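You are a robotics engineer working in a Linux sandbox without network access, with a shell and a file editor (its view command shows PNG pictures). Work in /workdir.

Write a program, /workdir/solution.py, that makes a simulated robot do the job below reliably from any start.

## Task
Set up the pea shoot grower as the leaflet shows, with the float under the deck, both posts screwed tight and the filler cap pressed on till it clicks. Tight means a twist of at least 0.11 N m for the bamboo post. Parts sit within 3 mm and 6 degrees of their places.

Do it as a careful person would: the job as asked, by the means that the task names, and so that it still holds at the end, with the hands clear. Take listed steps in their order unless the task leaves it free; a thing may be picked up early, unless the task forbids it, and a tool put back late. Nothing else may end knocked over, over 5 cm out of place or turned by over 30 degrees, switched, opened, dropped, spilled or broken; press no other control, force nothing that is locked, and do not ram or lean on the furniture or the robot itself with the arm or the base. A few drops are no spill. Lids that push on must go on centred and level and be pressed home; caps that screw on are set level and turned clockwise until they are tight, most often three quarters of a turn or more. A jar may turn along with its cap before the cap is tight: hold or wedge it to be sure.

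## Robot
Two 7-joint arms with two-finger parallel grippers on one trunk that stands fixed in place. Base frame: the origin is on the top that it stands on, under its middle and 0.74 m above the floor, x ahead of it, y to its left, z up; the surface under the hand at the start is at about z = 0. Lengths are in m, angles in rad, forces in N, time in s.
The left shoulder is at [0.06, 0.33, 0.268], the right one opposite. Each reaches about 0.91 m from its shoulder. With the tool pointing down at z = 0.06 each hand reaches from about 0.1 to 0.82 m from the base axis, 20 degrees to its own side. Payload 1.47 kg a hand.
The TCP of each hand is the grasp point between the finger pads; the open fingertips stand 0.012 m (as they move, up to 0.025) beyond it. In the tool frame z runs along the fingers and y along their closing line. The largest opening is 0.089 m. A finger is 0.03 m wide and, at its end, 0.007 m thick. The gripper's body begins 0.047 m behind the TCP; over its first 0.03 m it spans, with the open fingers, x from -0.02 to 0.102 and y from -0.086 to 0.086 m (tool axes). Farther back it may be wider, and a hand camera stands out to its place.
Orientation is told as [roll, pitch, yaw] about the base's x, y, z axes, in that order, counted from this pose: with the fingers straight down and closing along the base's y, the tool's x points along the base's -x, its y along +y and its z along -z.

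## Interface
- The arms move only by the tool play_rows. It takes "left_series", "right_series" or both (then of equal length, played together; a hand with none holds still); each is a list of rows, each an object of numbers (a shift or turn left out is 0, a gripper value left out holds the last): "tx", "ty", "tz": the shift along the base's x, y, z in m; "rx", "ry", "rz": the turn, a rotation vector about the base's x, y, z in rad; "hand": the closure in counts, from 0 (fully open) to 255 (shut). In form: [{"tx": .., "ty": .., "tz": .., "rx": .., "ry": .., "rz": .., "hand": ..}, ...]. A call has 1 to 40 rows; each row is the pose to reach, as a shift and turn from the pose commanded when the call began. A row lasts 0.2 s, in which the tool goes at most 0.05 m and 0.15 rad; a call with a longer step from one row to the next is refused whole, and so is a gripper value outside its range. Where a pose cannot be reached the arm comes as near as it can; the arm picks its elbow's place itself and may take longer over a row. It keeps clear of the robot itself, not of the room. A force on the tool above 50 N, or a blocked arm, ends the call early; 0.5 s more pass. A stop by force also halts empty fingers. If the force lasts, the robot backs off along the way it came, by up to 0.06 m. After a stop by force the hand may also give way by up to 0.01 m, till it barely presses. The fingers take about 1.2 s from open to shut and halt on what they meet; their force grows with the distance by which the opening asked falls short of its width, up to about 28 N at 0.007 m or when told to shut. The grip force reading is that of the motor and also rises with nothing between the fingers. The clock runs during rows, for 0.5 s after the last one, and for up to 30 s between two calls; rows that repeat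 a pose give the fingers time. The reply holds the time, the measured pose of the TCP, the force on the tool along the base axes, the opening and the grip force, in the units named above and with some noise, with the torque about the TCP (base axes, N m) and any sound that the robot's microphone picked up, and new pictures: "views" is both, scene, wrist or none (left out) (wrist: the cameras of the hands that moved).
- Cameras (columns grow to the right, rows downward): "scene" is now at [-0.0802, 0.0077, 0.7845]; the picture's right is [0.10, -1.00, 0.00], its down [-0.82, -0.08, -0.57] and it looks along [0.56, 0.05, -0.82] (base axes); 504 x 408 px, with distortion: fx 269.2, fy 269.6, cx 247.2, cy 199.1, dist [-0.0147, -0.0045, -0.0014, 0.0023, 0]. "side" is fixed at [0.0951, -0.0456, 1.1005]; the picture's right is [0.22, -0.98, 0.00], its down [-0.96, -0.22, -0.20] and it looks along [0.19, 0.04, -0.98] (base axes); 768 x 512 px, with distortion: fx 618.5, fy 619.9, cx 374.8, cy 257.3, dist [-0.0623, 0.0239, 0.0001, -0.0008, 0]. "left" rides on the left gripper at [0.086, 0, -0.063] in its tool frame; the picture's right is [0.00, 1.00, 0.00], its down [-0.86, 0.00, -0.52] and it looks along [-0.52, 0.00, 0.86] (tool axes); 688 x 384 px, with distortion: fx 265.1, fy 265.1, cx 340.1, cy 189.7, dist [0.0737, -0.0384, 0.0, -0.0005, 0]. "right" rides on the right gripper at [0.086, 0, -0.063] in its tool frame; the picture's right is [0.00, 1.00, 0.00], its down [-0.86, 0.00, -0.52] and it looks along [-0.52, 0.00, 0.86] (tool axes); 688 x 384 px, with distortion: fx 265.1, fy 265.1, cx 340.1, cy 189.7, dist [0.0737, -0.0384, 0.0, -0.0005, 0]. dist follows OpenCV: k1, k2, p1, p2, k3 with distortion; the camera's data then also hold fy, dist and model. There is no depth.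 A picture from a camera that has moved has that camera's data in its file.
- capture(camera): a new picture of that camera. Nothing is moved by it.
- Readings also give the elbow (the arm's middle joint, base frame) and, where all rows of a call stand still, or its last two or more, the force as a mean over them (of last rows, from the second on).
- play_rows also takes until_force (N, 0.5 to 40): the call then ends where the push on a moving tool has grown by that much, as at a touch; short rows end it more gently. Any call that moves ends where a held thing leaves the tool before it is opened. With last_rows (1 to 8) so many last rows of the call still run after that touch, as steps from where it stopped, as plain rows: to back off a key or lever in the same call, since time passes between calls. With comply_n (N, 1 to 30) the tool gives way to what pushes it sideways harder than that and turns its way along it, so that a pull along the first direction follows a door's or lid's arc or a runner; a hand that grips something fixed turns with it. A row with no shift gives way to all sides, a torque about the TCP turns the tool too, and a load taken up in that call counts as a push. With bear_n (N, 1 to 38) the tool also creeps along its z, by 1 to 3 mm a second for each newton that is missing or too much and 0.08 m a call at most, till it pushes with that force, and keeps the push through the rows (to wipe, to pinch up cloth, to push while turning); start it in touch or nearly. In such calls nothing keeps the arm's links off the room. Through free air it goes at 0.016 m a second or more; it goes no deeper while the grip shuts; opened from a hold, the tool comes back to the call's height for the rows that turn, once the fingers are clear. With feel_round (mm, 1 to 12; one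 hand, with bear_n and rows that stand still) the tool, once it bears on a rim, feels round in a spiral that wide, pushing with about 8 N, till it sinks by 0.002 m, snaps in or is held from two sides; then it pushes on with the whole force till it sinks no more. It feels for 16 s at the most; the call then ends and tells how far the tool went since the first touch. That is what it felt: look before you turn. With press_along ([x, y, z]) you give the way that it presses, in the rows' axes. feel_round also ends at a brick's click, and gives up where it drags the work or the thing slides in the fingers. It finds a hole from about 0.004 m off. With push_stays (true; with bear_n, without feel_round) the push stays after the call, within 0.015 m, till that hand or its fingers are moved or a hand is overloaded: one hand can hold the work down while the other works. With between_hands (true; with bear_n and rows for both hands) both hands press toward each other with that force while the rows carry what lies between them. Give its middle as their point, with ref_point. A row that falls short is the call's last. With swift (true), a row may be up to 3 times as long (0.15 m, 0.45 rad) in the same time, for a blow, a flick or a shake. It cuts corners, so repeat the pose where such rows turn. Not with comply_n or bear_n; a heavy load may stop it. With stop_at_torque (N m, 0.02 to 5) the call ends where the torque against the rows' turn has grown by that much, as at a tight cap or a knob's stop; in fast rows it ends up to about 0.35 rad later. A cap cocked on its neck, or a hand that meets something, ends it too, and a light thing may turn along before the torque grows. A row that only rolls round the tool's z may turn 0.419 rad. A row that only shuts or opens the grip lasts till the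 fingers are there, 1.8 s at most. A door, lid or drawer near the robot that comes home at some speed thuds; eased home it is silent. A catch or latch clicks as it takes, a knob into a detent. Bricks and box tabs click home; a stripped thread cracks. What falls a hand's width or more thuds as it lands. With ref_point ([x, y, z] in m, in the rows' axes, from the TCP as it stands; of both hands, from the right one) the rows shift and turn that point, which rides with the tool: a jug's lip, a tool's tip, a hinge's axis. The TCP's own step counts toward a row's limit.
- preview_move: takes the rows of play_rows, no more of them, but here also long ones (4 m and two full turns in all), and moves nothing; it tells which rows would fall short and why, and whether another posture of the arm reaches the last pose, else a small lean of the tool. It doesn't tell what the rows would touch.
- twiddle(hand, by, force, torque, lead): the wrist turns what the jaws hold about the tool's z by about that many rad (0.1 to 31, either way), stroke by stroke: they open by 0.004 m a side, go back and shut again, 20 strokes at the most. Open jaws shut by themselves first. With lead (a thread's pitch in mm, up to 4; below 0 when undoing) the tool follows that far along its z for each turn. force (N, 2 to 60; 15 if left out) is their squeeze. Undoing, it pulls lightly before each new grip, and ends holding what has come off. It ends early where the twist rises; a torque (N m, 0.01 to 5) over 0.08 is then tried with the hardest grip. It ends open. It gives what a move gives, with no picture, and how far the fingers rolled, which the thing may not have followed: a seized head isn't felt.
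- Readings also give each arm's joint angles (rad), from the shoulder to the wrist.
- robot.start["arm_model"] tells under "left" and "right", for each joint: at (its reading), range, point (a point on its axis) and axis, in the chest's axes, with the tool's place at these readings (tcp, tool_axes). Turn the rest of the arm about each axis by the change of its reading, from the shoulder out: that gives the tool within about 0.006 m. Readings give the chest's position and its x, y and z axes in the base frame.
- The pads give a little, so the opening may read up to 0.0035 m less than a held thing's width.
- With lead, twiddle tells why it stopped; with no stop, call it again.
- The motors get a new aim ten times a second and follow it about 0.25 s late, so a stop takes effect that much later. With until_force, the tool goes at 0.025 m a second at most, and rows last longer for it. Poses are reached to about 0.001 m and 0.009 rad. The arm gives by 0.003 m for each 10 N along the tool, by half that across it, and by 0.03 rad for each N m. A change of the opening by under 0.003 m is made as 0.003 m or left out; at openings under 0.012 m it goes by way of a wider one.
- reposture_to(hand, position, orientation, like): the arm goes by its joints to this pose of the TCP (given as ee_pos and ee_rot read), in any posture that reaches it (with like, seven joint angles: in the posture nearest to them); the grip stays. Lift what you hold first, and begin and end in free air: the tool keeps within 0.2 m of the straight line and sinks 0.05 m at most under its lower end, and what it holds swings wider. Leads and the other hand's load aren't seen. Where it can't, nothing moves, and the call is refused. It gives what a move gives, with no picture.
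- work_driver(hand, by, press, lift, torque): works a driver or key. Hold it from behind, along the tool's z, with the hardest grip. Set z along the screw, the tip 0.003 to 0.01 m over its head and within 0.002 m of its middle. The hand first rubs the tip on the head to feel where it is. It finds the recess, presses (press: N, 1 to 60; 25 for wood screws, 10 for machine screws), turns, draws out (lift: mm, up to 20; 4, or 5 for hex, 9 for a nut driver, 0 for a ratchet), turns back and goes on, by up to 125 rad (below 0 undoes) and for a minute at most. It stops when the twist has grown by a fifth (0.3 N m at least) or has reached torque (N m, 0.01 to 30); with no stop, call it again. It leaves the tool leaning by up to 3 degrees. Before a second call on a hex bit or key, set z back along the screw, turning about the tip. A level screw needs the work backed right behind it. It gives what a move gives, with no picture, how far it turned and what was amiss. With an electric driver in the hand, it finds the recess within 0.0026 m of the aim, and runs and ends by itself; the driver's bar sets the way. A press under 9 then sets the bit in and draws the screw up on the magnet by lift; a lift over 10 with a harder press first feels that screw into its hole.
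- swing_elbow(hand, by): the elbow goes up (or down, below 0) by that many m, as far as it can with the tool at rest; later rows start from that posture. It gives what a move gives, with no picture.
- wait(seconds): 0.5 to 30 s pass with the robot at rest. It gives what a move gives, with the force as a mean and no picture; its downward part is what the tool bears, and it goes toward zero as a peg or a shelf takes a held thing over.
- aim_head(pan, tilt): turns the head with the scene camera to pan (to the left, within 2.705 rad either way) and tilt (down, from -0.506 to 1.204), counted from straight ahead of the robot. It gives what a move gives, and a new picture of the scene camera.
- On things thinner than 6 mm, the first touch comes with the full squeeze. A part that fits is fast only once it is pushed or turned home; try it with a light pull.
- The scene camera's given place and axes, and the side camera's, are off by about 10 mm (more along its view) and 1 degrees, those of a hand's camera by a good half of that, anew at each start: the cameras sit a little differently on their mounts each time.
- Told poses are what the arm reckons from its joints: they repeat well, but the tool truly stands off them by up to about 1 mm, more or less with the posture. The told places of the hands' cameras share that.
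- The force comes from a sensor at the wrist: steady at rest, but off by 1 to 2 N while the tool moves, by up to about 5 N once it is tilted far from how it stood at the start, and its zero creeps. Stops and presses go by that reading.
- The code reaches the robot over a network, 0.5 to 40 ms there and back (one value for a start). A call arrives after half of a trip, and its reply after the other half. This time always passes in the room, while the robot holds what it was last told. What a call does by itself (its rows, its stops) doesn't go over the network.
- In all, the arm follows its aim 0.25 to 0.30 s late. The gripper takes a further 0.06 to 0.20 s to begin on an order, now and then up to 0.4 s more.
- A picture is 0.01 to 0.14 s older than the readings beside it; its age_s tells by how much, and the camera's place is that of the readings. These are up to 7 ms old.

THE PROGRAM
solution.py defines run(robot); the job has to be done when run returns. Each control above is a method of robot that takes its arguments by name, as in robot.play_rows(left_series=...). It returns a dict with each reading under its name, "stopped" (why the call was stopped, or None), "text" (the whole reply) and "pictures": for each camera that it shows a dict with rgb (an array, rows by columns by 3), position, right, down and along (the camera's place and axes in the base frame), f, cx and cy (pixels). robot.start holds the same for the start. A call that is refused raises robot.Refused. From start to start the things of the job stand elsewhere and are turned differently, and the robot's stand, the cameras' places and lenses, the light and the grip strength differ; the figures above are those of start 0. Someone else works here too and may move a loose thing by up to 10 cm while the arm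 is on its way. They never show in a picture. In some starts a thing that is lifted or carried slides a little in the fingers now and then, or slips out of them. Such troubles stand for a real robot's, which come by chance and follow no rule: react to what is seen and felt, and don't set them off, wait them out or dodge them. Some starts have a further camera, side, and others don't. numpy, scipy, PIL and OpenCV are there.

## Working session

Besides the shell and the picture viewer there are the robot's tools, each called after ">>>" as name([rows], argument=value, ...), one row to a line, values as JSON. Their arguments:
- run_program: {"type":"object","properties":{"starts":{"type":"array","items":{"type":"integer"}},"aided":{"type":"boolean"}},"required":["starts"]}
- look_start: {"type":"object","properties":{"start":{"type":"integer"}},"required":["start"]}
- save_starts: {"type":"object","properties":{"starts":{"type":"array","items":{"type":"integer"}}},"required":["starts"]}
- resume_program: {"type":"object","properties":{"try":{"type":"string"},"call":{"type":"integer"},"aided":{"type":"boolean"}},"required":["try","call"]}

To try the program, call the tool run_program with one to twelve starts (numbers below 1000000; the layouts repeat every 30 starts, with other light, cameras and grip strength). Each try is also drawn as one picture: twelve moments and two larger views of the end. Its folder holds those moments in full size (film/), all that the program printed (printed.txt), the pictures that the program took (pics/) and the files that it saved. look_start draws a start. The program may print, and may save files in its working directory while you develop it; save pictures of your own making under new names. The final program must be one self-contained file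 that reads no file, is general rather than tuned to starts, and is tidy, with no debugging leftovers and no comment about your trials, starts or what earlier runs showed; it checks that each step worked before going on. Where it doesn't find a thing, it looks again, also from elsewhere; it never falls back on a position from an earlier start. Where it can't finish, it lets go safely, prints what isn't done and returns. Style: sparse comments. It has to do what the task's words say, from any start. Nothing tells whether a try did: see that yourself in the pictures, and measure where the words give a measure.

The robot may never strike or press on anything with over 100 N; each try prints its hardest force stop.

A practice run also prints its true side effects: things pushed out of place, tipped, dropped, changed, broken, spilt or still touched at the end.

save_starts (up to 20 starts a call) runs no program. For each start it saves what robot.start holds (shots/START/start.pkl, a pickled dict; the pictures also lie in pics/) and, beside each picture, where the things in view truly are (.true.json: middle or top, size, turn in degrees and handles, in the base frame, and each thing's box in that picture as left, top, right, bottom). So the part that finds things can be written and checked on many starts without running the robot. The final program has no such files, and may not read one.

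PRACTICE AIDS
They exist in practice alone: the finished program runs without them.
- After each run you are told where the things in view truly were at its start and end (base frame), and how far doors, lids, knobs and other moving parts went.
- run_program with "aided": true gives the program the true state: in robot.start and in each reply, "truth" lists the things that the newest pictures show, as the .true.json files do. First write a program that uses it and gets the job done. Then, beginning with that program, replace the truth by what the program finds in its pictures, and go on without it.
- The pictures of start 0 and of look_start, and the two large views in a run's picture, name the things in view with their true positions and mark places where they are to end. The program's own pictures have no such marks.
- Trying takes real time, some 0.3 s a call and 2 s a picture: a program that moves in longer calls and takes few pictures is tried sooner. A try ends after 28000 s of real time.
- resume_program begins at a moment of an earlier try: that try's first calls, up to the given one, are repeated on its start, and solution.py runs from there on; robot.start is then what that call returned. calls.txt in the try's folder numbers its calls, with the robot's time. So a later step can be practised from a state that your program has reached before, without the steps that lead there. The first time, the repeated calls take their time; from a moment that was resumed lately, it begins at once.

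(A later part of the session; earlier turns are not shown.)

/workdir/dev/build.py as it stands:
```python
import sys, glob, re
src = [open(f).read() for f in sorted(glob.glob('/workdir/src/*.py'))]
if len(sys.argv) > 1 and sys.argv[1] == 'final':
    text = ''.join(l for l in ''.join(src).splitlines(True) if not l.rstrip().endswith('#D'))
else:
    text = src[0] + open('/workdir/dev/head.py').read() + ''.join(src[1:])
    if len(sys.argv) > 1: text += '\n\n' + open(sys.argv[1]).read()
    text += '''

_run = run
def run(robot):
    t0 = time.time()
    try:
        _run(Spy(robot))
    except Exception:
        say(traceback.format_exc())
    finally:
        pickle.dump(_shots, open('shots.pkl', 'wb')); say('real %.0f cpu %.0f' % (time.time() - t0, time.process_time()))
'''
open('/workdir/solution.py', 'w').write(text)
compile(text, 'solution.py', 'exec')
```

```bash
cd /workdir; grep -h twiddle runs/030_start*/log.txt | sed -E 's/^#[0-9]+ t[0-9]+ twiddle \{[^}]*\} -> //; s/\[[^]]*\] \[[^]]*\] F/F/; s/ j \[[^]]*\]//' | cut -c1-260 | head -26; awk '/^== dome/{n++} n==3' runs/030_start117/log.txt | head -12 | cut -c1-200
```

```text
F [-0.7, 0.01, 0.26] M [0.01, -0.09, -0.02] w 0.0324 0.0 {'stopped': 'the twist at the wrist rose to the torque asked for', 'fingers rolled': 18.588, 'strokes': 8}
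F [-0.6, 0.15, 0.33] M [0.0, -0.06, -0.01] w 0.0324 0.1 {'stopped': 'the twist at the wrist rose to the torque asked for', 'fingers rolled': 18.85, 'strokes': 8}
F [0.35, 0.0, -0.21] M [0.01, 0.04, 0.0] w 0.0323 0.1 {'stopped': 'the twist at the wrist rose to the torque asked for', 'fingers rolled': 18.378, 'strokes': 8}
F [0.3, -0.31, -0.45] M [0.05, 0.05, 0.0] w 0.0323 0.1 {'stopped': 'the twist at the wrist rose to the torque asked for', 'fingers rolled': 18.658, 'strokes': 8}
F [-0.05, -0.31, -0.11] M [0.03, -0.01, -0.01] w 0.0323 0.0 {'stopped': 'the twist at the wrist rose to the torque asked for', 'fingers rolled': 18.396, 'strokes': 8}
F [-0.34, -0.67, 0.24] M [0.09, -0.08, 0.0] w 0.0327 0.0 {'stopped': 'the twist at the wrist rose to the torque asked for', 'fingers rolled': 18.675, 'strokes': 8}
F [0.28, 0.57, -0.16] M [-0.09, 0.01, -0.01] w 0.0325 0.0 {'stopped': 'the twist at the wrist rose to the torque asked for', 'fingers rolled': 18.745, 'strokes': 8}
F [-0.31, 0.05, -0.29] M [-0.01, -0.07, -0.01] w 0.0325 0.1 {'stopped': 'the twist at the wrist rose to the torque asked for', 'fingers rolled': 18.64, 'strokes': 8}
F [0.23, 0.22, -0.08] M [-0.04, 0.04, 0.0] w 0.0323 0.0 {'stopped': 'the twist at the wrist rose to the torque asked for', 'fingers rolled': 18.413, 'strokes': 8}
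F [-0.01, -0.11, -0.17] M [0.04, 0.0, -0.01] w 0.0323 0.1 {'stopped': 'the twist at the wrist rose to the torque asked for', 'fingers rolled': 18.658, 'strokes': 8}
F [-0.38, -0.14, -0.03] M [0.02, -0.05, 0.02] w 0.0326 0.0 {'stopped': 'the twist at the wrist rose to the torque asked for', 'fingers rolled': 18.727, 'strokes': 8}
F [-0.27, 0.06, 0.02] M [0.03, -0.01, 0.03] w 0.0326 0.0 {'stopped': 'the twist at the wrist rose to the torque asked for', 'fingers rolled': 18.57, 'strokes': 8}
F [-0.16, 0.1, 0.23] M [0.01, -0.06, 0.0] w 0.0323 0.1 {'stopped': 'the twist at the wrist rose to the torque asked for', 'fingers rolled': 18.553, 'strokes': 8}
F [0.32, -0.32, 0.16] M [0.06, 0.05, 0.0] w 0.0323 0.1 {'stopped': 'the twist at the wrist rose to the torque asked for', 'fingers rolled': 18.64, 'strokes': 8}
F [-0.18, 0.63, 0.29] M [-0.08, 0.01, -0.01] w 0.0325 0.0 {'stopped': 'the twist at the wrist rose to the torque asked for', 'fingers rolled': 18.658, 'strokes': 8}
F [-0.08, 0.33, 0.39] M [-0.03, 0.01, 0.0] w 0.0325 0.1 {'stopped': 'the twist at the wrist rose to the torque asked for', 'fingers rolled': 18.658, 'strokes': 8}
F [0.1, -0.11, 0.51] M [0.01, 0.0, 0.01] w 0.0323 0.0 {'stopped': 'the twist at the wrist rose to the torque asked for', 'fingers rolled': 18.378, 'strokes': 8}
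F [-0.08, -0.08, 0.41] M [0.03, -0.02, 0.0] w 0.0323 0.0 {'stopped': 'the twist at the wrist rose to the torque asked for', 'fingers rolled': 18.396, 'strokes': 8}
F [0.47, -0.23, -0.3] M [0.03, 0.09, -0.01] w 0.0325 0.0 {'stopped': 'the twist at the wrist rose to the torque asked for', 'fingers rolled': 18.815, 'strokes': 8}
F [0.86, -0.14, -0.81] M [0.01, 0.14, -0.01] w 0.0325 0.0 {'stopped': 'the twist at the wrist rose to the torque asked for', 'fingers rolled': 18.815, 'strokes': 8}
F [-0.22, -0.03, -0.18] M [-0.01, -0.05, 0.01] w 0.0323 0.1 {'stopped': 'the twist at the wrist rose to the torque asked for', 'fingers rolled': 18.396, 'strokes': 8}
F [-0.49, -0.25, -0.27] M [0.04, -0.07, 0.01] w 0.0323 0.1 {'stopped': 'the twist at the wrist rose to the torque asked for', 'fingers rolled': 18.727, 'strokes': 8}
F [-0.09, -0.52, -0.31] M [0.08, -0.03, 0.01] w 0.0327 0.2 {'stopped': 'the twist at the wrist rose to the torque asked for', 'fingers rolled': 18.64, 'strokes': 8}
F [-0.24, -0.45, -0.61] M [0.05, 0.0, 0.01] w 0.0324 0.0 {'stopped': 'the twist at the wrist rose to the torque asked for', 'fingers rolled': 18.78, 'strokes': 8}
== dome
STATE 227
  plan 0.14 right [445.5 -308.3 96.9 | yaw 150.0 tilt 0.00,0.00] [398.0 130.6 161.5 | yaw 116.1 tilt 0.00,0.00]
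#229 t670 play_rows {'right_series': 17, 'views': 'wrist'} -> [0.4463, -0.3087, 0.1272] [0.0, -0.005, 2.62] F [0.19, 0.06, -0.13] M [-0.03, -0.09, -0.01] w 0.0311 0.1 j [-0.8 -0.2  0.9  2.5  0.2  0.8 
  view 85 right bias [-0.1  0.6  0.3  0.5 -1.   1.4]
  close look [445.8 -307.7 4.3 | yaw 0.0 tilt 0.00,0.00] share 0.89 colour 0.52 moved 0.7
#230 t670 play_rows {'right_series': 1} -> [0.4463, -0.309, 0.1152] [0.0, 0.007, 2.619] F [0.2, 0.4, 0.0] M [-0.06, -0.01, -0.01] w 0.0311 0.1 j [-0.8 -0.2  0.9  2.5  0.2  0.7  0.4] 
#231 t672 play_rows {'right_series': 5, 'until_force': 4} -> [0.4459, -0.3076, 0.0964] [0.0, -0.005, 2.622] F [-0.1, 0.4, 0.1] M [-0.05, -0.06, -0.01] w 0.0311 0.1 j [-0.8 -0.1  0.9  2.5  0.1  0.7  0.
#232 t673 play_rows {'right_series': 2} -> [0.4459, -0.3076, 0.0963] [0.0, -0.005, 2.622] F [-0.05, 0.3, 0.03] M [-0.03, -0.04, -0.01] w 0.0178 26.9 j [-0.8 -0.1  0.9  2.5  0.1  0.7  0.5] 
#233 t679 play_rows {'right_series': 25, 'views': 'wrist'} -> [0.3983, 0.1299, 0.2032] [0.0, -0.002, 2.026] F [-0.16, 0.77, -0.79] M [-0.08, -0.05, 0.0] w 0.0178 26.9 j [-1.3 -0.7  1.9  1.6  0.7  1.3 
  view 86 right bias [-0.2 -0.1  0.2 -0.7 -0.3  0.2]
  in hand [-0.   0.  -0.2] [ 0.   0.1 -0. ] share 0.64
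```

```bash
cd /workdir; python3 dev/build.py; rm -rf tmp/src_v5; cp -r src tmp/src_v5
```

```text
(no output)
```

>>> run_program(starts=[121,122,123,124,125,126,129,130,131,132,144,158])

```text
start 121: the program ran to its end; ended at 663 s after 220 calls; force stops 0; side effects: none; picture: runs/032_start121/film.png
truly, at the start (base frame, m): grower trough middle [0.338, 0.048, 0.043], turned 25.0 degrees; water float middle [0.248, 0.328, 0.045], turned -93.0 degrees; pot deck middle [0.45, 0.351, 0.031], turned -94.0 degrees; plant pot middle [0.351, -0.171, 0.032], turned -88.0 degrees; seedling middle [0.246, -0.175, 0.041], turned -88.0 degrees; seedling dome middle [0.456, -0.167, 0.043], turned -88.0 degrees; plant pot middle [0.342, -0.269, 0.032], turned -84.0 degrees; seedling middle [0.249, -0.26, 0.041], turned -88.0 degrees; seedling dome middle [0.459, -0.252, 0.043], turned -88.0 degrees; plant pot middle [0.358, -0.341, 0.032], turned -88.0 degrees; seedling middle [0.253, -0.345, 0.041], turned -88.0 degrees; seedling dome middle [0.462, -0.337, 0.043], turned -88.0 degrees; bamboo rail middle [0.345, 0.357, 0.018], turned -93.0 degrees; filler cap middle [0.245, 0.268, 0.012], turned -93.0 degrees; bamboo post middle [0.256, 0.458, 0.07], turned -93.0 degrees; bamboo post middle [0.252, 0.393, 0.07], turned -93.0 degrees
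truly, at the end (base frame, m): grower trough middle [0.337, 0.05, 0.043], turned 24.0 degrees; water float middle [0.391, 0.022, 0.049], turned 155.0 degrees; pot deck middle [0.344, 0.036, 0.075], turned 24.0 degrees; plant pot middle [0.266, 0.019, 0.053], turned -49.0 degrees; seedling middle [0.267, 0.018, 0.066], turned -79.0 degrees; seedling dome middle [0.267, 0.018, 0.108], turned -79.0 degrees; plant pot middle [0.337, 0.049, 0.053], turned -42.0 degrees; seedling middle [0.337, 0.048, 0.066], turned -63.0 degrees; seedling dome middle [0.336, 0.05, 0.108], turned -49.0 degrees; plant pot middle [0.409, 0.08, 0.053], turned -79.0 degrees; seedling middle [0.408, 0.08, 0.066], turned -108.0 degrees; seedling dome middle [0.408, 0.08, 0.108], turned -94.0 degrees; bamboo rail middle [0.314, 0.102, 0.193], turned -156.0 degrees; filler cap middle [0.32, -0.008, 0.084], turned -130.0 degrees; bamboo post middle [0.406, 0.142, 0.138], turned -155.0 degrees; bamboo post middle [0.223, 0.061, 0.138], turned -174.0 degrees
real 695 cpu 26

start 122: the program ran to its end; ended at 779 s after 264 calls; force stops 0; side effects: none; picture: runs/032_start122/film.png
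truly, at the start (base frame, m): grower trough middle [0.323, -0.002, 0.043], turned -162.0 degrees; water float middle [0.25, 0.257, 0.045], turned -81.0 degrees; pot deck middle [0.442, 0.322, 0.031], turned -81.0 degrees; plant pot middle [0.346, -0.192, 0.032], turned -86.0 degrees; seedling middle [0.242, -0.2, 0.041], turned -86.0 degrees; seedling dome middle [0.451, -0.184, 0.043], turned -86.0 degrees; plant pot middle [0.368, -0.284, 0.032], turned -84.0 degrees; seedling middle [0.248, -0.285, 0.041], turned -86.0 degrees; seedling dome middle [0.457, -0.269, 0.043], turned -86.0 degrees; plant pot middle [0.359, -0.362, 0.032], turned -86.0 degrees; seedling middle [0.254, -0.37, 0.041], turned -86.0 degrees; seedling dome middle [0.464, -0.354, 0.043], turned -86.0 degrees; bamboo rail middle [0.338, 0.306, 0.018], turned -81.0 degrees; filler cap middle [0.259, 0.197, 0.012], turned -81.0 degrees; bamboo post middle [0.23, 0.385, 0.07], turned -81.0 degrees; bamboo post middle [0.24, 0.321, 0.07], turned -81.0 degrees
truly, at the end (base frame, m): grower trough middle [0.323, -0.002, 0.043], turned -162.0 degrees; water float middle [0.273, 0.03, 0.049], turned -33.0 degrees; pot deck middle [0.318, 0.011, 0.075], turned -162.0 degrees; plant pot middle [0.396, 0.023, 0.053], turned -33.0 degrees; seedling middle [0.242, -0.2, 0.041], turned -86.0 degrees; seedling dome middle [0.451, -0.184, 0.043], turned -86.0 degrees; plant pot middle [0.382, -0.298, 0.027], turned 80.0 degrees; seedling middle [0.248, -0.285, 0.041], turned -86.0 degrees; seedling dome middle [0.463, -0.271, 0.043], turned -82.0 degrees; plant pot middle [0.36, -0.362, 0.032], turned -89.0 degrees; seedling middle [0.254, -0.37, 0.041], turned -86.0 degrees; seedling dome middle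 [0.464, -0.354, 0.043], turned -86.0 degrees; bamboo rail middle [0.338, 0.306, 0.018], turned -81.0 degrees; filler cap middle [0.346, 0.053, 0.084], turned -92.0 degrees; bamboo post middle [0.246, -0.087, 0.138], turned -168.0 degrees; bamboo post middle [0.436, -0.025, 0.138], turned -123.0 degrees
t406 pot: stopped in row 16 (right hand): the held thing left the tool
t476 pot: it does not go onto its seat
t563 pot: it does not go onto its seat
t607 pot: stopped in row 13 (right hand): the held thing left the tool
t676 pot: it does not go onto its seat
t758 pot: it does not go onto its seat
Stopped: gave up on the pot. Not done: 10
real 853 cpu 49

start 123: the program ran to its end; ended at 694 s after 236 calls; force stops 0; side effects: none; picture: runs/032_start123/film.png
truly, at the start (base frame, m): grower trough middle [0.331, 0.014, 0.043], turned -10.0 degrees; water float middle [0.233, 0.286, 0.045], turned -93.0 degrees; pot deck middle [0.435, 0.31, 0.031], turned -93.0 degrees; plant pot middle [0.352, -0.216, 0.032], turned -98.0 degrees; seedling middle [0.248, -0.202, 0.041], turned -98.0 degrees; seedling dome middle [0.456, -0.23, 0.043], turned -98.0 degrees; plant pot middle [0.341, -0.3, 0.032], turned -98.0 degrees; seedling middle [0.236, -0.286, 0.041], turned -98.0 degrees; seedling dome middle [0.445, -0.314, 0.043], turned -98.0 degrees; plant pot middle [0.329, -0.384, 0.032], turned -98.0 degrees; seedling middle [0.225, -0.371, 0.041], turned -98.0 degrees; seedling dome middle [0.433, -0.398, 0.043], turned -98.0 degrees; bamboo rail middle [0.33, 0.316, 0.018], turned -93.0 degrees; filler cap middle [0.229, 0.226, 0.012], turned -93.0 degrees; bamboo post middle [0.241, 0.416, 0.07], turned -93.0 degrees; bamboo post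 middle [0.237, 0.351, 0.07], turned -93.0 degrees
truly, at the end (base frame, m): grower trough middle [0.331, 0.016, 0.043], turned -11.0 degrees; water float middle [0.361, -0.038, 0.049], turned -60.0 degrees; pot deck middle [0.329, 0.0, 0.075], turned -11.0 degrees; plant pot middle [0.255, 0.029, 0.053], turned -86.0 degrees; seedling middle [0.255, 0.029, 0.066], turned -126.0 degrees; seedling dome middle [0.254, 0.028, 0.108], turned -108.0 degrees; plant pot middle [0.331, 0.014, 0.053], turned -64.0 degrees; seedling middle [0.332, 0.015, 0.066], turned -101.0 degrees; seedling dome middle [0.331, 0.015, 0.108], turned -48.0 degrees; plant pot middle [0.408, 0.0, 0.053], turned -48.0 degrees; seedling middle [0.406, 0.0, 0.066], turned -140.0 degrees; seedling dome middle [0.408, 0.0, 0.108], turned -138.0 degrees; bamboo rail middle [0.342, 0.072, 0.193], turned 170.0 degrees; filler cap middle [0.285, -0.023, 0.084], turned -119.0 degrees; bamboo post middle [0.44, 0.053, 0.138], turned -157.0 degrees; bamboo post middle [0.244, 0.09, 0.138], turned -149.0 degrees
t394 pot: stopped in row 3 (right hand): the held thing left the tool;
real 727 cpu 25

start 124: the program ran to its end; ended at 664 s after 220 calls; force stops 0; side effects: none; picture: runs/032_start124/film.png
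truly, at the start (base frame, m): grower trough middle [0.346, 0.034, 0.043], turned -94.0 degrees; water float middle [0.251, 0.307, 0.045], turned -87.0 degrees; pot deck middle [0.449, 0.353, 0.031], turned -87.0 degrees; plant pot middle [0.345, -0.196, 0.032], turned -92.0 degrees; seedling middle [0.24, -0.192, 0.041], turned -92.0 degrees; seedling dome middle [0.45, -0.2, 0.043], turned -92.0 degrees; plant pot middle [0.347, -0.289, 0.032], turned 125.0 degrees; seedling middle [0.237, -0.277, 0.041], turned -92.0 degrees; seedling dome middle [0.447, -0.285, 0.043], turned -92.0 degrees; plant pot middle [0.338, -0.366, 0.032], turned -92.0 degrees; seedling middle [0.233, -0.362, 0.041], turned -92.0 degrees; seedling dome middle [0.443, -0.37, 0.043], turned -92.0 degrees; bamboo rail middle [0.344, 0.347, 0.018], turned -87.0 degrees; filler cap middle [0.254, 0.247, 0.012], turned -87.0 degrees; bamboo post middle [0.244, 0.437, 0.07], turned -87.0 degrees; bamboo post middle [0.247, 0.372, 0.07], turned -87.0 degrees
truly, at the end (base frame, m): grower trough middle [0.346, 0.033, 0.043], turned -95.0 degrees; water float middle [0.296, -0.001, 0.049], turned -137.0 degrees; pot deck middle [0.331, 0.034, 0.075], turned -95.0 degrees; plant pot middle [0.351, 0.11, 0.053], turned -52.0 degrees; seedling middle [0.352, 0.11, 0.066], turned -39.0 degrees; seedling dome middle [0.351, 0.11, 0.108], turned 8.0 degrees; plant pot middle [0.345, 0.033, 0.053], turned 165.0 degrees; seedling middle [0.345, 0.034, 0.066], turned -52.0 degrees; seedling dome middle [0.345, 0.033, 0.108], turned -52.0 degrees; plant pot middle [0.338, -0.046, 0.053], turned -6.0 degrees; seedling middle [0.338, -0.047, 0.066], turned 41.0 degrees; seedling dome middle [0.338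, -0.046, 0.108], turned -7.0 degrees; bamboo rail middle [0.402, 0.028, 0.193], turned -95.0 degrees; filler cap middle [0.303, 0.075, 0.084], turned -107.0 degrees; bamboo post middle [0.395, -0.071, 0.138], turned -164.0 degrees; bamboo post middle [0.411, 0.128, 0.138], turned -133.0 degrees
real 692 cpu 27

start 125: the program ran to its end; ended at 713 s after 239 calls; force stops 0; side effects: none; picture: runs/032_start125/film.png
truly, at the start (base frame, m): grower trough middle [0.359, 0.023, 0.043], turned -47.0 degrees; water float middle [0.252, 0.309, 0.045], turned -90.0 degrees; pot deck middle [0.452, 0.345, 0.031], turned -90.0 degrees; plant pot middle [0.349, -0.21, 0.032], turned -98.0 degrees; seedling middle [0.245, -0.196, 0.041], turned -98.0 degrees; seedling dome middle [0.453, -0.224, 0.043], turned -98.0 degrees; plant pot middle [0.321, -0.289, 0.032], turned -109.0 degrees; seedling middle [0.234, -0.28, 0.041], turned -98.0 degrees; seedling dome middle [0.442, -0.308, 0.043], turned -98.0 degrees; plant pot middle [0.326, -0.378, 0.032], turned -98.0 degrees; seedling middle [0.222, -0.364, 0.041], turned -98.0 degrees; seedling dome middle [0.43, -0.393, 0.043], turned -98.0 degrees; bamboo rail middle [0.347, 0.344, 0.018], turned -90.0 degrees; filler cap middle [0.252, 0.249, 0.012], turned -90.0 degrees; bamboo post middle [0.252, 0.439, 0.07], turned -90.0 degrees; bamboo post middle [0.252, 0.374, 0.07], turned -90.0 degrees
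truly, at the end (base frame, m): grower trough middle [0.359, 0.024, 0.043], turned -47.0 degrees; water float middle [0.352, -0.036, 0.049], turned -91.0 degrees; pot deck middle [0.35, 0.014, 0.075], turned -46.0 degrees; plant pot middle [0.307, 0.08, 0.053], turned -70.0 degrees; seedling middle [0.308, 0.08, 0.066], turned -159.0 degrees; seedling dome middle [0.307, 0.08, 0.108], turned -149.0 degrees; plant pot middle [0.36, 0.024, 0.053], turned -65.0 degrees; seedling middle [0.362, 0.023, 0.066], turned -69.0 degrees; seedling dome middle [0.36, 0.024, 0.108], turned -55.0 degrees; plant pot middle [0.414, -0.033, 0.053], turned -9.0 degrees; seedling middle [0.416, -0.031, 0.066], turned 23.0 degrees; seedling dome middle [0.414, -0.033, 0.108], turned 84.0 degrees; bamboo rail middle [0.402, 0.063, 0.193], turned -47.0 degrees; filler cap middle [0.301, 0.021, 0.084], turned -122.0 degrees; bamboo post middle [0.47, -0.009, 0.138], turned -162.0 degrees; bamboo post middle [0.332, 0.136, 0.138], turned -134.0 degrees
t614 dome: it is not in the fingers as it should be
real 741 cpu 27

start 126: the program ran to its end; ended at 675 s after 230 calls; force stops 0; side effects: none; picture: runs/032_start126/film.png
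truly, at the start (base frame, m): grower trough middle [0.321, 0.018, 0.043], turned -21.0 degrees; water float middle [0.232, 0.338, 0.045], turned -98.0 degrees; pot deck middle [0.435, 0.345, 0.031], turned -98.0 degrees; plant pot middle [0.35, -0.187, 0.032], turned -87.0 degrees; seedling middle [0.245, -0.192, 0.041], turned -87.0 degrees; seedling dome middle [0.455, -0.181, 0.043], turned -87.0 degrees; plant pot middle [0.355, -0.272, 0.032], turned -87.0 degrees; seedling middle [0.25, -0.277, 0.041], turned -87.0 degrees; seedling dome middle [0.459, -0.266, 0.043], turned -87.0 degrees; plant pot middle [0.359, -0.357, 0.032], turned -87.0 degrees; seedling middle [0.254, -0.362, 0.041], turned -87.0 degrees; seedling dome middle [0.464, -0.351, 0.043], turned -87.0 degrees; bamboo rail middle [0.331, 0.359, 0.018], turned -98.0 degrees; filler cap middle [0.223, 0.278, 0.012], turned -98.0 degrees; bamboo post middle [0.25, 0.466, 0.07], turned -98.0 degrees; bamboo post middle [0.241, 0.402, 0.07], turned -98.0 degrees
truly, at the end (base frame, m): grower trough middle [0.322, 0.02, 0.043], turned -21.0 degrees; water float middle [0.342, -0.037, 0.049], turned -74.0 degrees; pot deck middle [0.317, 0.006, 0.075], turned -21.0 degrees; plant pot middle [0.249, 0.048, 0.053], turned -48.0 degrees; seedling middle [0.248, 0.05, 0.066], turned -122.0 degrees; seedling dome middle [0.249, 0.049, 0.108], turned -123.0 degrees; plant pot middle [0.322, 0.02, 0.053], turned -49.0 degrees; seedling middle [0.322, 0.02, 0.066], turned -93.0 degrees; seedling dome middle [0.322, 0.02, 0.108], turned -48.0 degrees; plant pot middle [0.394, -0.009, 0.053], turned -63.0 degrees; seedling middle [0.394, -0.008, 0.066], turned -75.0 degrees; seedling dome middle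 [0.395, -0.008, 0.108], turned -48.0 degrees; bamboo rail middle [0.342, 0.074, 0.193], turned 159.0 degrees; filler cap middle [0.269, -0.009, 0.084], turned -134.0 degrees; bamboo post middle [0.436, 0.037, 0.138], turned -162.0 degrees; bamboo post middle [0.249, 0.11, 0.138], turned -176.0 degrees
real 696 cpu 23

start 129: the program ran to its end; ended at 663 s after 220 calls; force stops 0; side effects: none; picture: runs/032_start129/film.png
truly, at the start (base frame, m): grower trough middle [0.294, 0.031, 0.043], turned 99.0 degrees; water float middle [0.248, 0.305, 0.045], turned -84.0 degrees; pot deck middle [0.443, 0.36, 0.031], turned -84.0 degrees; plant pot middle [0.336, -0.196, 0.032], turned -87.0 degrees; seedling middle [0.231, -0.201, 0.041], turned -87.0 degrees; seedling dome middle [0.44, -0.192, 0.043], turned -87.0 degrees; plant pot middle [0.34, -0.281, 0.032], turned -87.0 degrees; seedling middle [0.235, -0.286, 0.041], turned -87.0 degrees; seedling dome middle [0.444, -0.276, 0.043], turned -87.0 degrees; plant pot middle [0.344, -0.366, 0.032], turned -87.0 degrees; seedling middle [0.239, -0.371, 0.041], turned -87.0 degrees; seedling dome middle [0.448, -0.361, 0.043], turned -87.0 degrees; bamboo rail middle [0.339, 0.35, 0.018], turned -84.0 degrees; filler cap middle [0.254, 0.246, 0.012], turned -84.0 degrees; bamboo post middle [0.235, 0.435, 0.07], turned -84.0 degrees; bamboo post middle [0.241, 0.37, 0.07], turned -84.0 degrees
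truly, at the end (base frame, m): grower trough middle [0.295, 0.034, 0.043], turned 98.0 degrees; water float middle [0.336, 0.078, 0.049], turned -121.0 degrees; pot deck middle [0.31, 0.035, 0.075], turned 98.0 degrees; plant pot middle [0.307, -0.045, 0.053], turned -80.0 degrees; seedling middle [0.307, -0.047, 0.066], turned -78.0 degrees; seedling dome middle [0.306, -0.044, 0.108], turned -50.0 degrees; plant pot middle [0.297, 0.032, 0.053], turned -50.0 degrees; seedling middle [0.296, 0.032, 0.066], turned -36.0 degrees; seedling dome middle [0.296, 0.032, 0.108], turned -34.0 degrees; plant pot middle [0.285, 0.111, 0.053], turned -20.0 degrees; seedling middle [0.284, 0.113, 0.066], turned -34.0 degrees; seedling dome middle [0.284, 0.11, 0.108], turned -19.0 degrees; bamboo rail middle [0.238, 0.025, 0.193], turned -82.0 degrees; filler cap middle [0.346, 0.0, 0.084], turned -135.0 degrees; bamboo post middle [0.225, 0.125, 0.138], turned -176.0 degrees; bamboo post middle [0.251, -0.073, 0.138], turned -160.0 degrees
real 681 cpu 26

start 130: the program ran to its end; ended at 643 s after 218 calls; force stops 0; side effects: none; picture: runs/032_start130/film.png
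truly, at the start (base frame, m): grower trough middle [0.322, 0.014, 0.043], turned 17.0 degrees; water float middle [0.253, 0.252, 0.045], turned -91.0 degrees; pot deck middle [0.453, 0.285, 0.031], turned -91.0 degrees; plant pot middle [0.356, -0.21, 0.032], turned -90.0 degrees; seedling middle [0.251, -0.21, 0.041], turned -90.0 degrees; seedling dome middle [0.461, -0.209, 0.043], turned -90.0 degrees; plant pot middle [0.37, -0.303, 0.032], turned -70.0 degrees; seedling middle [0.251, -0.295, 0.041], turned -90.0 degrees; seedling dome middle [0.461, -0.294, 0.043], turned -90.0 degrees; plant pot middle [0.356, -0.38, 0.032], turned -90.0 degrees; seedling middle [0.251, -0.38, 0.041], turned -90.0 degrees; seedling dome middle [0.461, -0.379, 0.043], turned -90.0 degrees; bamboo rail middle [0.348, 0.286, 0.018], turned -91.0 degrees; filler cap middle [0.252, 0.192, 0.012], turned -91.0 degrees; bamboo post middle [0.254, 0.382, 0.07], turned -91.0 degrees; bamboo post middle [0.254, 0.317, 0.07], turned -91.0 degrees
truly, at the end (base frame, m): grower trough middle [0.322, 0.015, 0.043], turned 17.0 degrees; water float middle [0.372, -0.02, 0.049], turned -133.0 degrees; pot deck middle [0.326, 0.0, 0.075], turned 17.0 degrees; plant pot middle [0.247, -0.009, 0.053], turned -163.0 degrees; seedling middle [0.248, -0.009, 0.066], turned -75.0 degrees; seedling dome middle [0.247, -0.008, 0.108], turned -88.0 degrees; plant pot middle [0.321, 0.013, 0.053], turned -19.0 degrees; seedling middle [0.321, 0.012, 0.066], turned -63.0 degrees; seedling dome middle [0.322, 0.013, 0.108], turned -43.0 degrees; plant pot middle [0.397, 0.036, 0.053], turned -88.0 degrees; seedling middle [0.398, 0.037, 0.066], turned -119.0 degrees; seedling dome middle [0.397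, 0.036, 0.108], turned -103.0 degrees; bamboo rail middle [0.305, 0.069, 0.193], turned -163.0 degrees; filler cap middle [0.297, -0.041, 0.084], turned -120.0 degrees; bamboo post middle [0.401, 0.098, 0.138], turned -128.0 degrees; bamboo post middle [0.209, 0.04, 0.138], turned -141.0 degrees
real 666 cpu 24

start 131: the program ran to its end; ended at 712 s after 236 calls; force stops 0; side effects: none; picture: runs/032_start131/film.png
truly, at the start (base frame, m): grower trough middle [0.358, 0.016, 0.043], turned -83.0 degrees; water float middle [0.241, 0.294, 0.045], turned -96.0 degrees; pot deck middle [0.444, 0.31, 0.031], turned -96.0 degrees; plant pot middle [0.35, -0.195, 0.032], turned -92.0 degrees; seedling middle [0.245, -0.191, 0.041], turned -92.0 degrees; seedling dome middle [0.454, -0.199, 0.043], turned -92.0 degrees; plant pot middle [0.316, -0.281, 0.032], turned 78.0 degrees; seedling middle [0.241, -0.276, 0.041], turned -92.0 degrees; seedling dome middle [0.451, -0.284, 0.043], turned -92.0 degrees; plant pot middle [0.343, -0.365, 0.032], turned -92.0 degrees; seedling middle [0.238, -0.361, 0.041], turned -92.0 degrees; seedling dome middle [0.448, -0.369, 0.043], turned -92.0 degrees; bamboo rail middle [0.339, 0.32, 0.018], turned -96.0 degrees; filler cap middle [0.235, 0.235, 0.012], turned -96.0 degrees; bamboo post middle [0.254, 0.424, 0.07], turned -96.0 degrees; bamboo post middle [0.248, 0.359, 0.07], turned -96.0 degrees
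truly, at the end (base frame, m): grower trough middle [0.358, 0.016, 0.043], turned -83.0 degrees; water float middle [0.316, -0.028, 0.049], turned -134.0 degrees; pot deck middle [0.342, 0.015, 0.075], turned -83.0 degrees; plant pot middle [0.346, 0.094, 0.053], turned -41.0 degrees; seedling middle [0.346, 0.096, 0.066], turned -4.0 degrees; seedling dome middle [0.347, 0.093, 0.108], turned 22.0 degrees; plant pot middle [0.357, 0.015, 0.053], turned 112.0 degrees; seedling middle [0.357, 0.015, 0.066], turned -53.0 degrees; seedling dome middle [0.357, 0.015, 0.108], turned -55.0 degrees; plant pot middle [0.365, -0.061, 0.053], turned -9.0 degrees; seedling middle [0.367, -0.061, 0.066], turned 46.0 degrees; seedling dome middle [0.365, -0.061, 0.108], turned 4.0 degrees; bamboo rail middle [0.414, 0.023, 0.193], turned -83.0 degrees; filler cap middle [0.307, 0.05, 0.084], turned -118.0 degrees; bamboo post middle [0.426, -0.077, 0.138], turned -176.0 degrees; bamboo post middle [0.403, 0.122, 0.138], turned -148.0 degrees
t663 rail: stopped in row 5 (left hand): the held thing left the tool;
real 737 cpu 28

start 132: the program ran to its end; ended at 649 s after 220 calls; force stops 0; side effects: none; picture: runs/032_start132/film.png
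truly, at the start (base frame, m): grower trough middle [0.342, -0.016, 0.043], turned 15.0 degrees; water float middle [0.24, 0.31, 0.045], turned -83.0 degrees; pot deck middle [0.435, 0.368, 0.031], turned -84.0 degrees; plant pot middle [0.355, -0.211, 0.032], turned -97.0 degrees; seedling middle [0.251, -0.198, 0.041], turned -97.0 degrees; seedling dome middle [0.46, -0.224, 0.043], turned -97.0 degrees; plant pot middle [0.345, -0.295, 0.032], turned -97.0 degrees; seedling middle [0.241, -0.282, 0.041], turned -97.0 degrees; seedling dome middle [0.449, -0.308, 0.043], turned -97.0 degrees; plant pot middle [0.334, -0.38, 0.032], turned -97.0 degrees; seedling middle [0.23, -0.367, 0.041], turned -97.0 degrees; seedling dome middle [0.439, -0.393, 0.043], turned -97.0 degrees; bamboo rail middle [0.331, 0.356, 0.018], turned -83.0 degrees; filler cap middle [0.247, 0.251, 0.012], turned -83.0 degrees; bamboo post middle [0.225, 0.44, 0.07], turned -83.0 degrees; bamboo post middle [0.233, 0.375, 0.07], turned -83.0 degrees
truly, at the end (base frame, m): grower trough middle [0.342, -0.015, 0.043], turned 15.0 degrees; water float middle [0.391, -0.051, 0.049], turned -38.0 degrees; pot deck middle [0.346, -0.029, 0.075], turned 15.0 degrees; plant pot middle [0.267, -0.036, 0.053], turned -67.0 degrees; seedling middle [0.267, -0.036, 0.066], turned -80.0 degrees; seedling dome middle [0.266, -0.036, 0.108], turned -97.0 degrees; plant pot middle [0.342, -0.016, 0.053], turned -52.0 degrees; seedling middle [0.342, -0.016, 0.066], turned -65.0 degrees; seedling dome middle [0.341, -0.017, 0.108], turned -52.0 degrees; plant pot middle [0.417, 0.006, 0.053], turned -101.0 degrees; seedling middle [0.416, 0.006, 0.066], turned -130.0 degrees; seedling dome middle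 [0.417, 0.005, 0.108], turned -112.0 degrees; bamboo rail middle [0.326, 0.04, 0.193], turned -165.0 degrees; filler cap middle [0.317, -0.069, 0.084], turned -115.0 degrees; bamboo post middle [0.424, 0.066, 0.138], turned -158.0 degrees; bamboo post middle [0.231, 0.014, 0.138], turned -158.0 degrees
real 667 cpu 26

start 144: the program ran to its end; ended at 716 s after 243 calls; force stops 0; side effects: none; picture: runs/032_start144/film.png
truly, at the start (base frame, m): grower trough middle [0.277, 0.05, 0.043], turned 172.0 degrees; water float middle [0.194, 0.286, 0.045], turned -90.0 degrees; pot deck middle [0.394, 0.321, 0.031], turned -90.0 degrees; plant pot middle [0.311, -0.214, 0.032], turned -92.0 degrees; seedling middle [0.206, -0.21, 0.041], turned -92.0 degrees; seedling dome middle [0.416, -0.218, 0.043], turned -92.0 degrees; plant pot middle [0.308, -0.299, 0.032], turned -92.0 degrees; seedling middle [0.203, -0.295, 0.041], turned -92.0 degrees; seedling dome middle [0.413, -0.303, 0.043], turned -92.0 degrees; plant pot middle [0.305, -0.384, 0.032], turned -92.0 degrees; seedling middle [0.2, -0.38, 0.041], turned -92.0 degrees; seedling dome middle [0.409, -0.388, 0.043], turned -92.0 degrees; bamboo rail middle [0.289, 0.32, 0.018], turned -90.0 degrees; filler cap middle [0.194, 0.226, 0.012], turned -90.0 degrees; bamboo post middle [0.194, 0.416, 0.07], turned -90.0 degrees; bamboo post middle [0.194, 0.351, 0.07], turned -90.0 degrees
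truly, at the end (base frame, m): grower trough middle [0.277, 0.048, 0.043], turned 171.0 degrees; water float middle [0.245, 0.101, 0.049], turned -144.0 degrees; pot deck middle [0.28, 0.063, 0.075], turned 171.0 degrees; plant pot middle [0.354, 0.037, 0.053], turned -56.0 degrees; seedling middle [0.354, 0.037, 0.066], turned -69.0 degrees; seedling dome middle [0.353, 0.038, 0.108], turned -56.0 degrees; plant pot middle [0.277, 0.049, 0.053], turned -40.0 degrees; seedling middle [0.275, 0.05, 0.066], turned -33.0 degrees; seedling dome middle [0.277, 0.049, 0.108], turned -41.0 degrees; plant pot middle [0.201, 0.06, 0.053], turned 3.0 degrees; seedling middle [0.201, 0.06, 0.066], turned -13.0 degrees; seedling dome middle [0.201, 0.062, 0.108], turned -27.0 degrees; bamboo rail middle [0.268, -0.009, 0.193], turned 171.0 degrees; filler cap middle [0.323, 0.087, 0.084], turned -111.0 degrees; bamboo post middle [0.169, 0.007, 0.138], turned 162.0 degrees; bamboo post middle [0.367, -0.023, 0.138], turned -139.0 degrees
t610 dome: it is not in the fingers as it should be
t636 dome: it is no longer where it was seen
real 752 cpu 28

start 158: the program ran to its end; ended at 767 s after 257 calls; force stops 0; side effects: none; picture: runs/032_start158/film.png
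truly, at the start (base frame, m): grower trough middle [0.289, 0.079, 0.043], turned 147.0 degrees; water float middle [0.199, 0.344, 0.045], turned -89.0 degrees; pot deck middle [0.399, 0.381, 0.031], turned -90.0 degrees; plant pot middle [0.295, -0.135, 0.032], turned -89.0 degrees; seedling middle [0.19, -0.137, 0.041], turned -89.0 degrees; seedling dome middle [0.4, -0.134, 0.043], turned -89.0 degrees; plant pot middle [0.297, -0.22, 0.032], turned -89.0 degrees; seedling middle [0.192, -0.222, 0.041], turned -89.0 degrees; seedling dome middle [0.402, -0.219, 0.043], turned -89.0 degrees; plant pot middle [0.298, -0.305, 0.032], turned -89.0 degrees; seedling middle [0.193, -0.307, 0.041], turned -89.0 degrees; seedling dome middle [0.403, -0.304, 0.043], turned -89.0 degrees; bamboo rail middle [0.294, 0.38, 0.018], turned -89.0 degrees; filler cap middle [0.2, 0.284, 0.012], turned -89.0 degrees; bamboo post middle [0.198, 0.474, 0.07], turned -89.0 degrees; bamboo post middle [0.198, 0.409, 0.07], turned -89.0 degrees
truly, at the end (base frame, m): grower trough middle [0.289, 0.079, 0.043], turned 147.0 degrees; water float middle [0.283, 0.14, 0.049], turned -93.0 degrees; pot deck middle [0.298, 0.091, 0.075], turned 147.0 degrees; plant pot middle [0.355, 0.035, 0.053], turned -138.0 degrees; seedling middle [0.355, 0.035, 0.066], turned -89.0 degrees; seedling dome middle [0.356, 0.036, 0.108], turned -78.0 degrees; plant pot middle [0.29, 0.079, 0.053], turned -48.0 degrees; seedling middle [0.291, 0.078, 0.066], turned -77.0 degrees; seedling dome middle [0.289, 0.079, 0.108], turned -30.0 degrees; plant pot middle [0.225, 0.122, 0.053], turned -18.0 degrees; seedling middle [0.225, 0.123, 0.066], turned -32.0 degrees; seedling dome middle [0.225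, 0.122, 0.108], turned -18.0 degrees; bamboo rail middle [0.257, 0.032, 0.193], turned 147.0 degrees; filler cap middle [0.347, 0.095, 0.084], turned 164.0 degrees; bamboo post middle [0.175, 0.087, 0.138], turned 170.0 degrees; bamboo post middle [0.341, -0.023, 0.138], turned -167.0 degrees
t565 dome: it is no longer where it was seen
t613 dome: it is not in the fingers as it should be
t649 dome: it is not in the fingers as it should be
real 797 cpu 25
```

```bash
cd /workdir; awk '/^== pot/{n++} n>=2' runs/032_start122/log.txt | grep -v -E "cand|STATE|^    [a-z]* ?[a-z]* \[.*tilt 0.00,0.00\]$" | sed -E "s/ j \[[^]]*\]//; s/M \[[^]]*\]//; s/play_rows //; s/_series': / /; s/\{'stopped': .stopped in row ([0-9]+) \([a-z ]*\): (.{22}).*/STOP \1 \2/; s/, 'views': 'wrist'//; s/ \| yaw/ y/; s/'until_force': /uf/; s/[{}']//g; s/ right bias.*//" | cut -c1-150 | head -90
```

```text
(no output)
```

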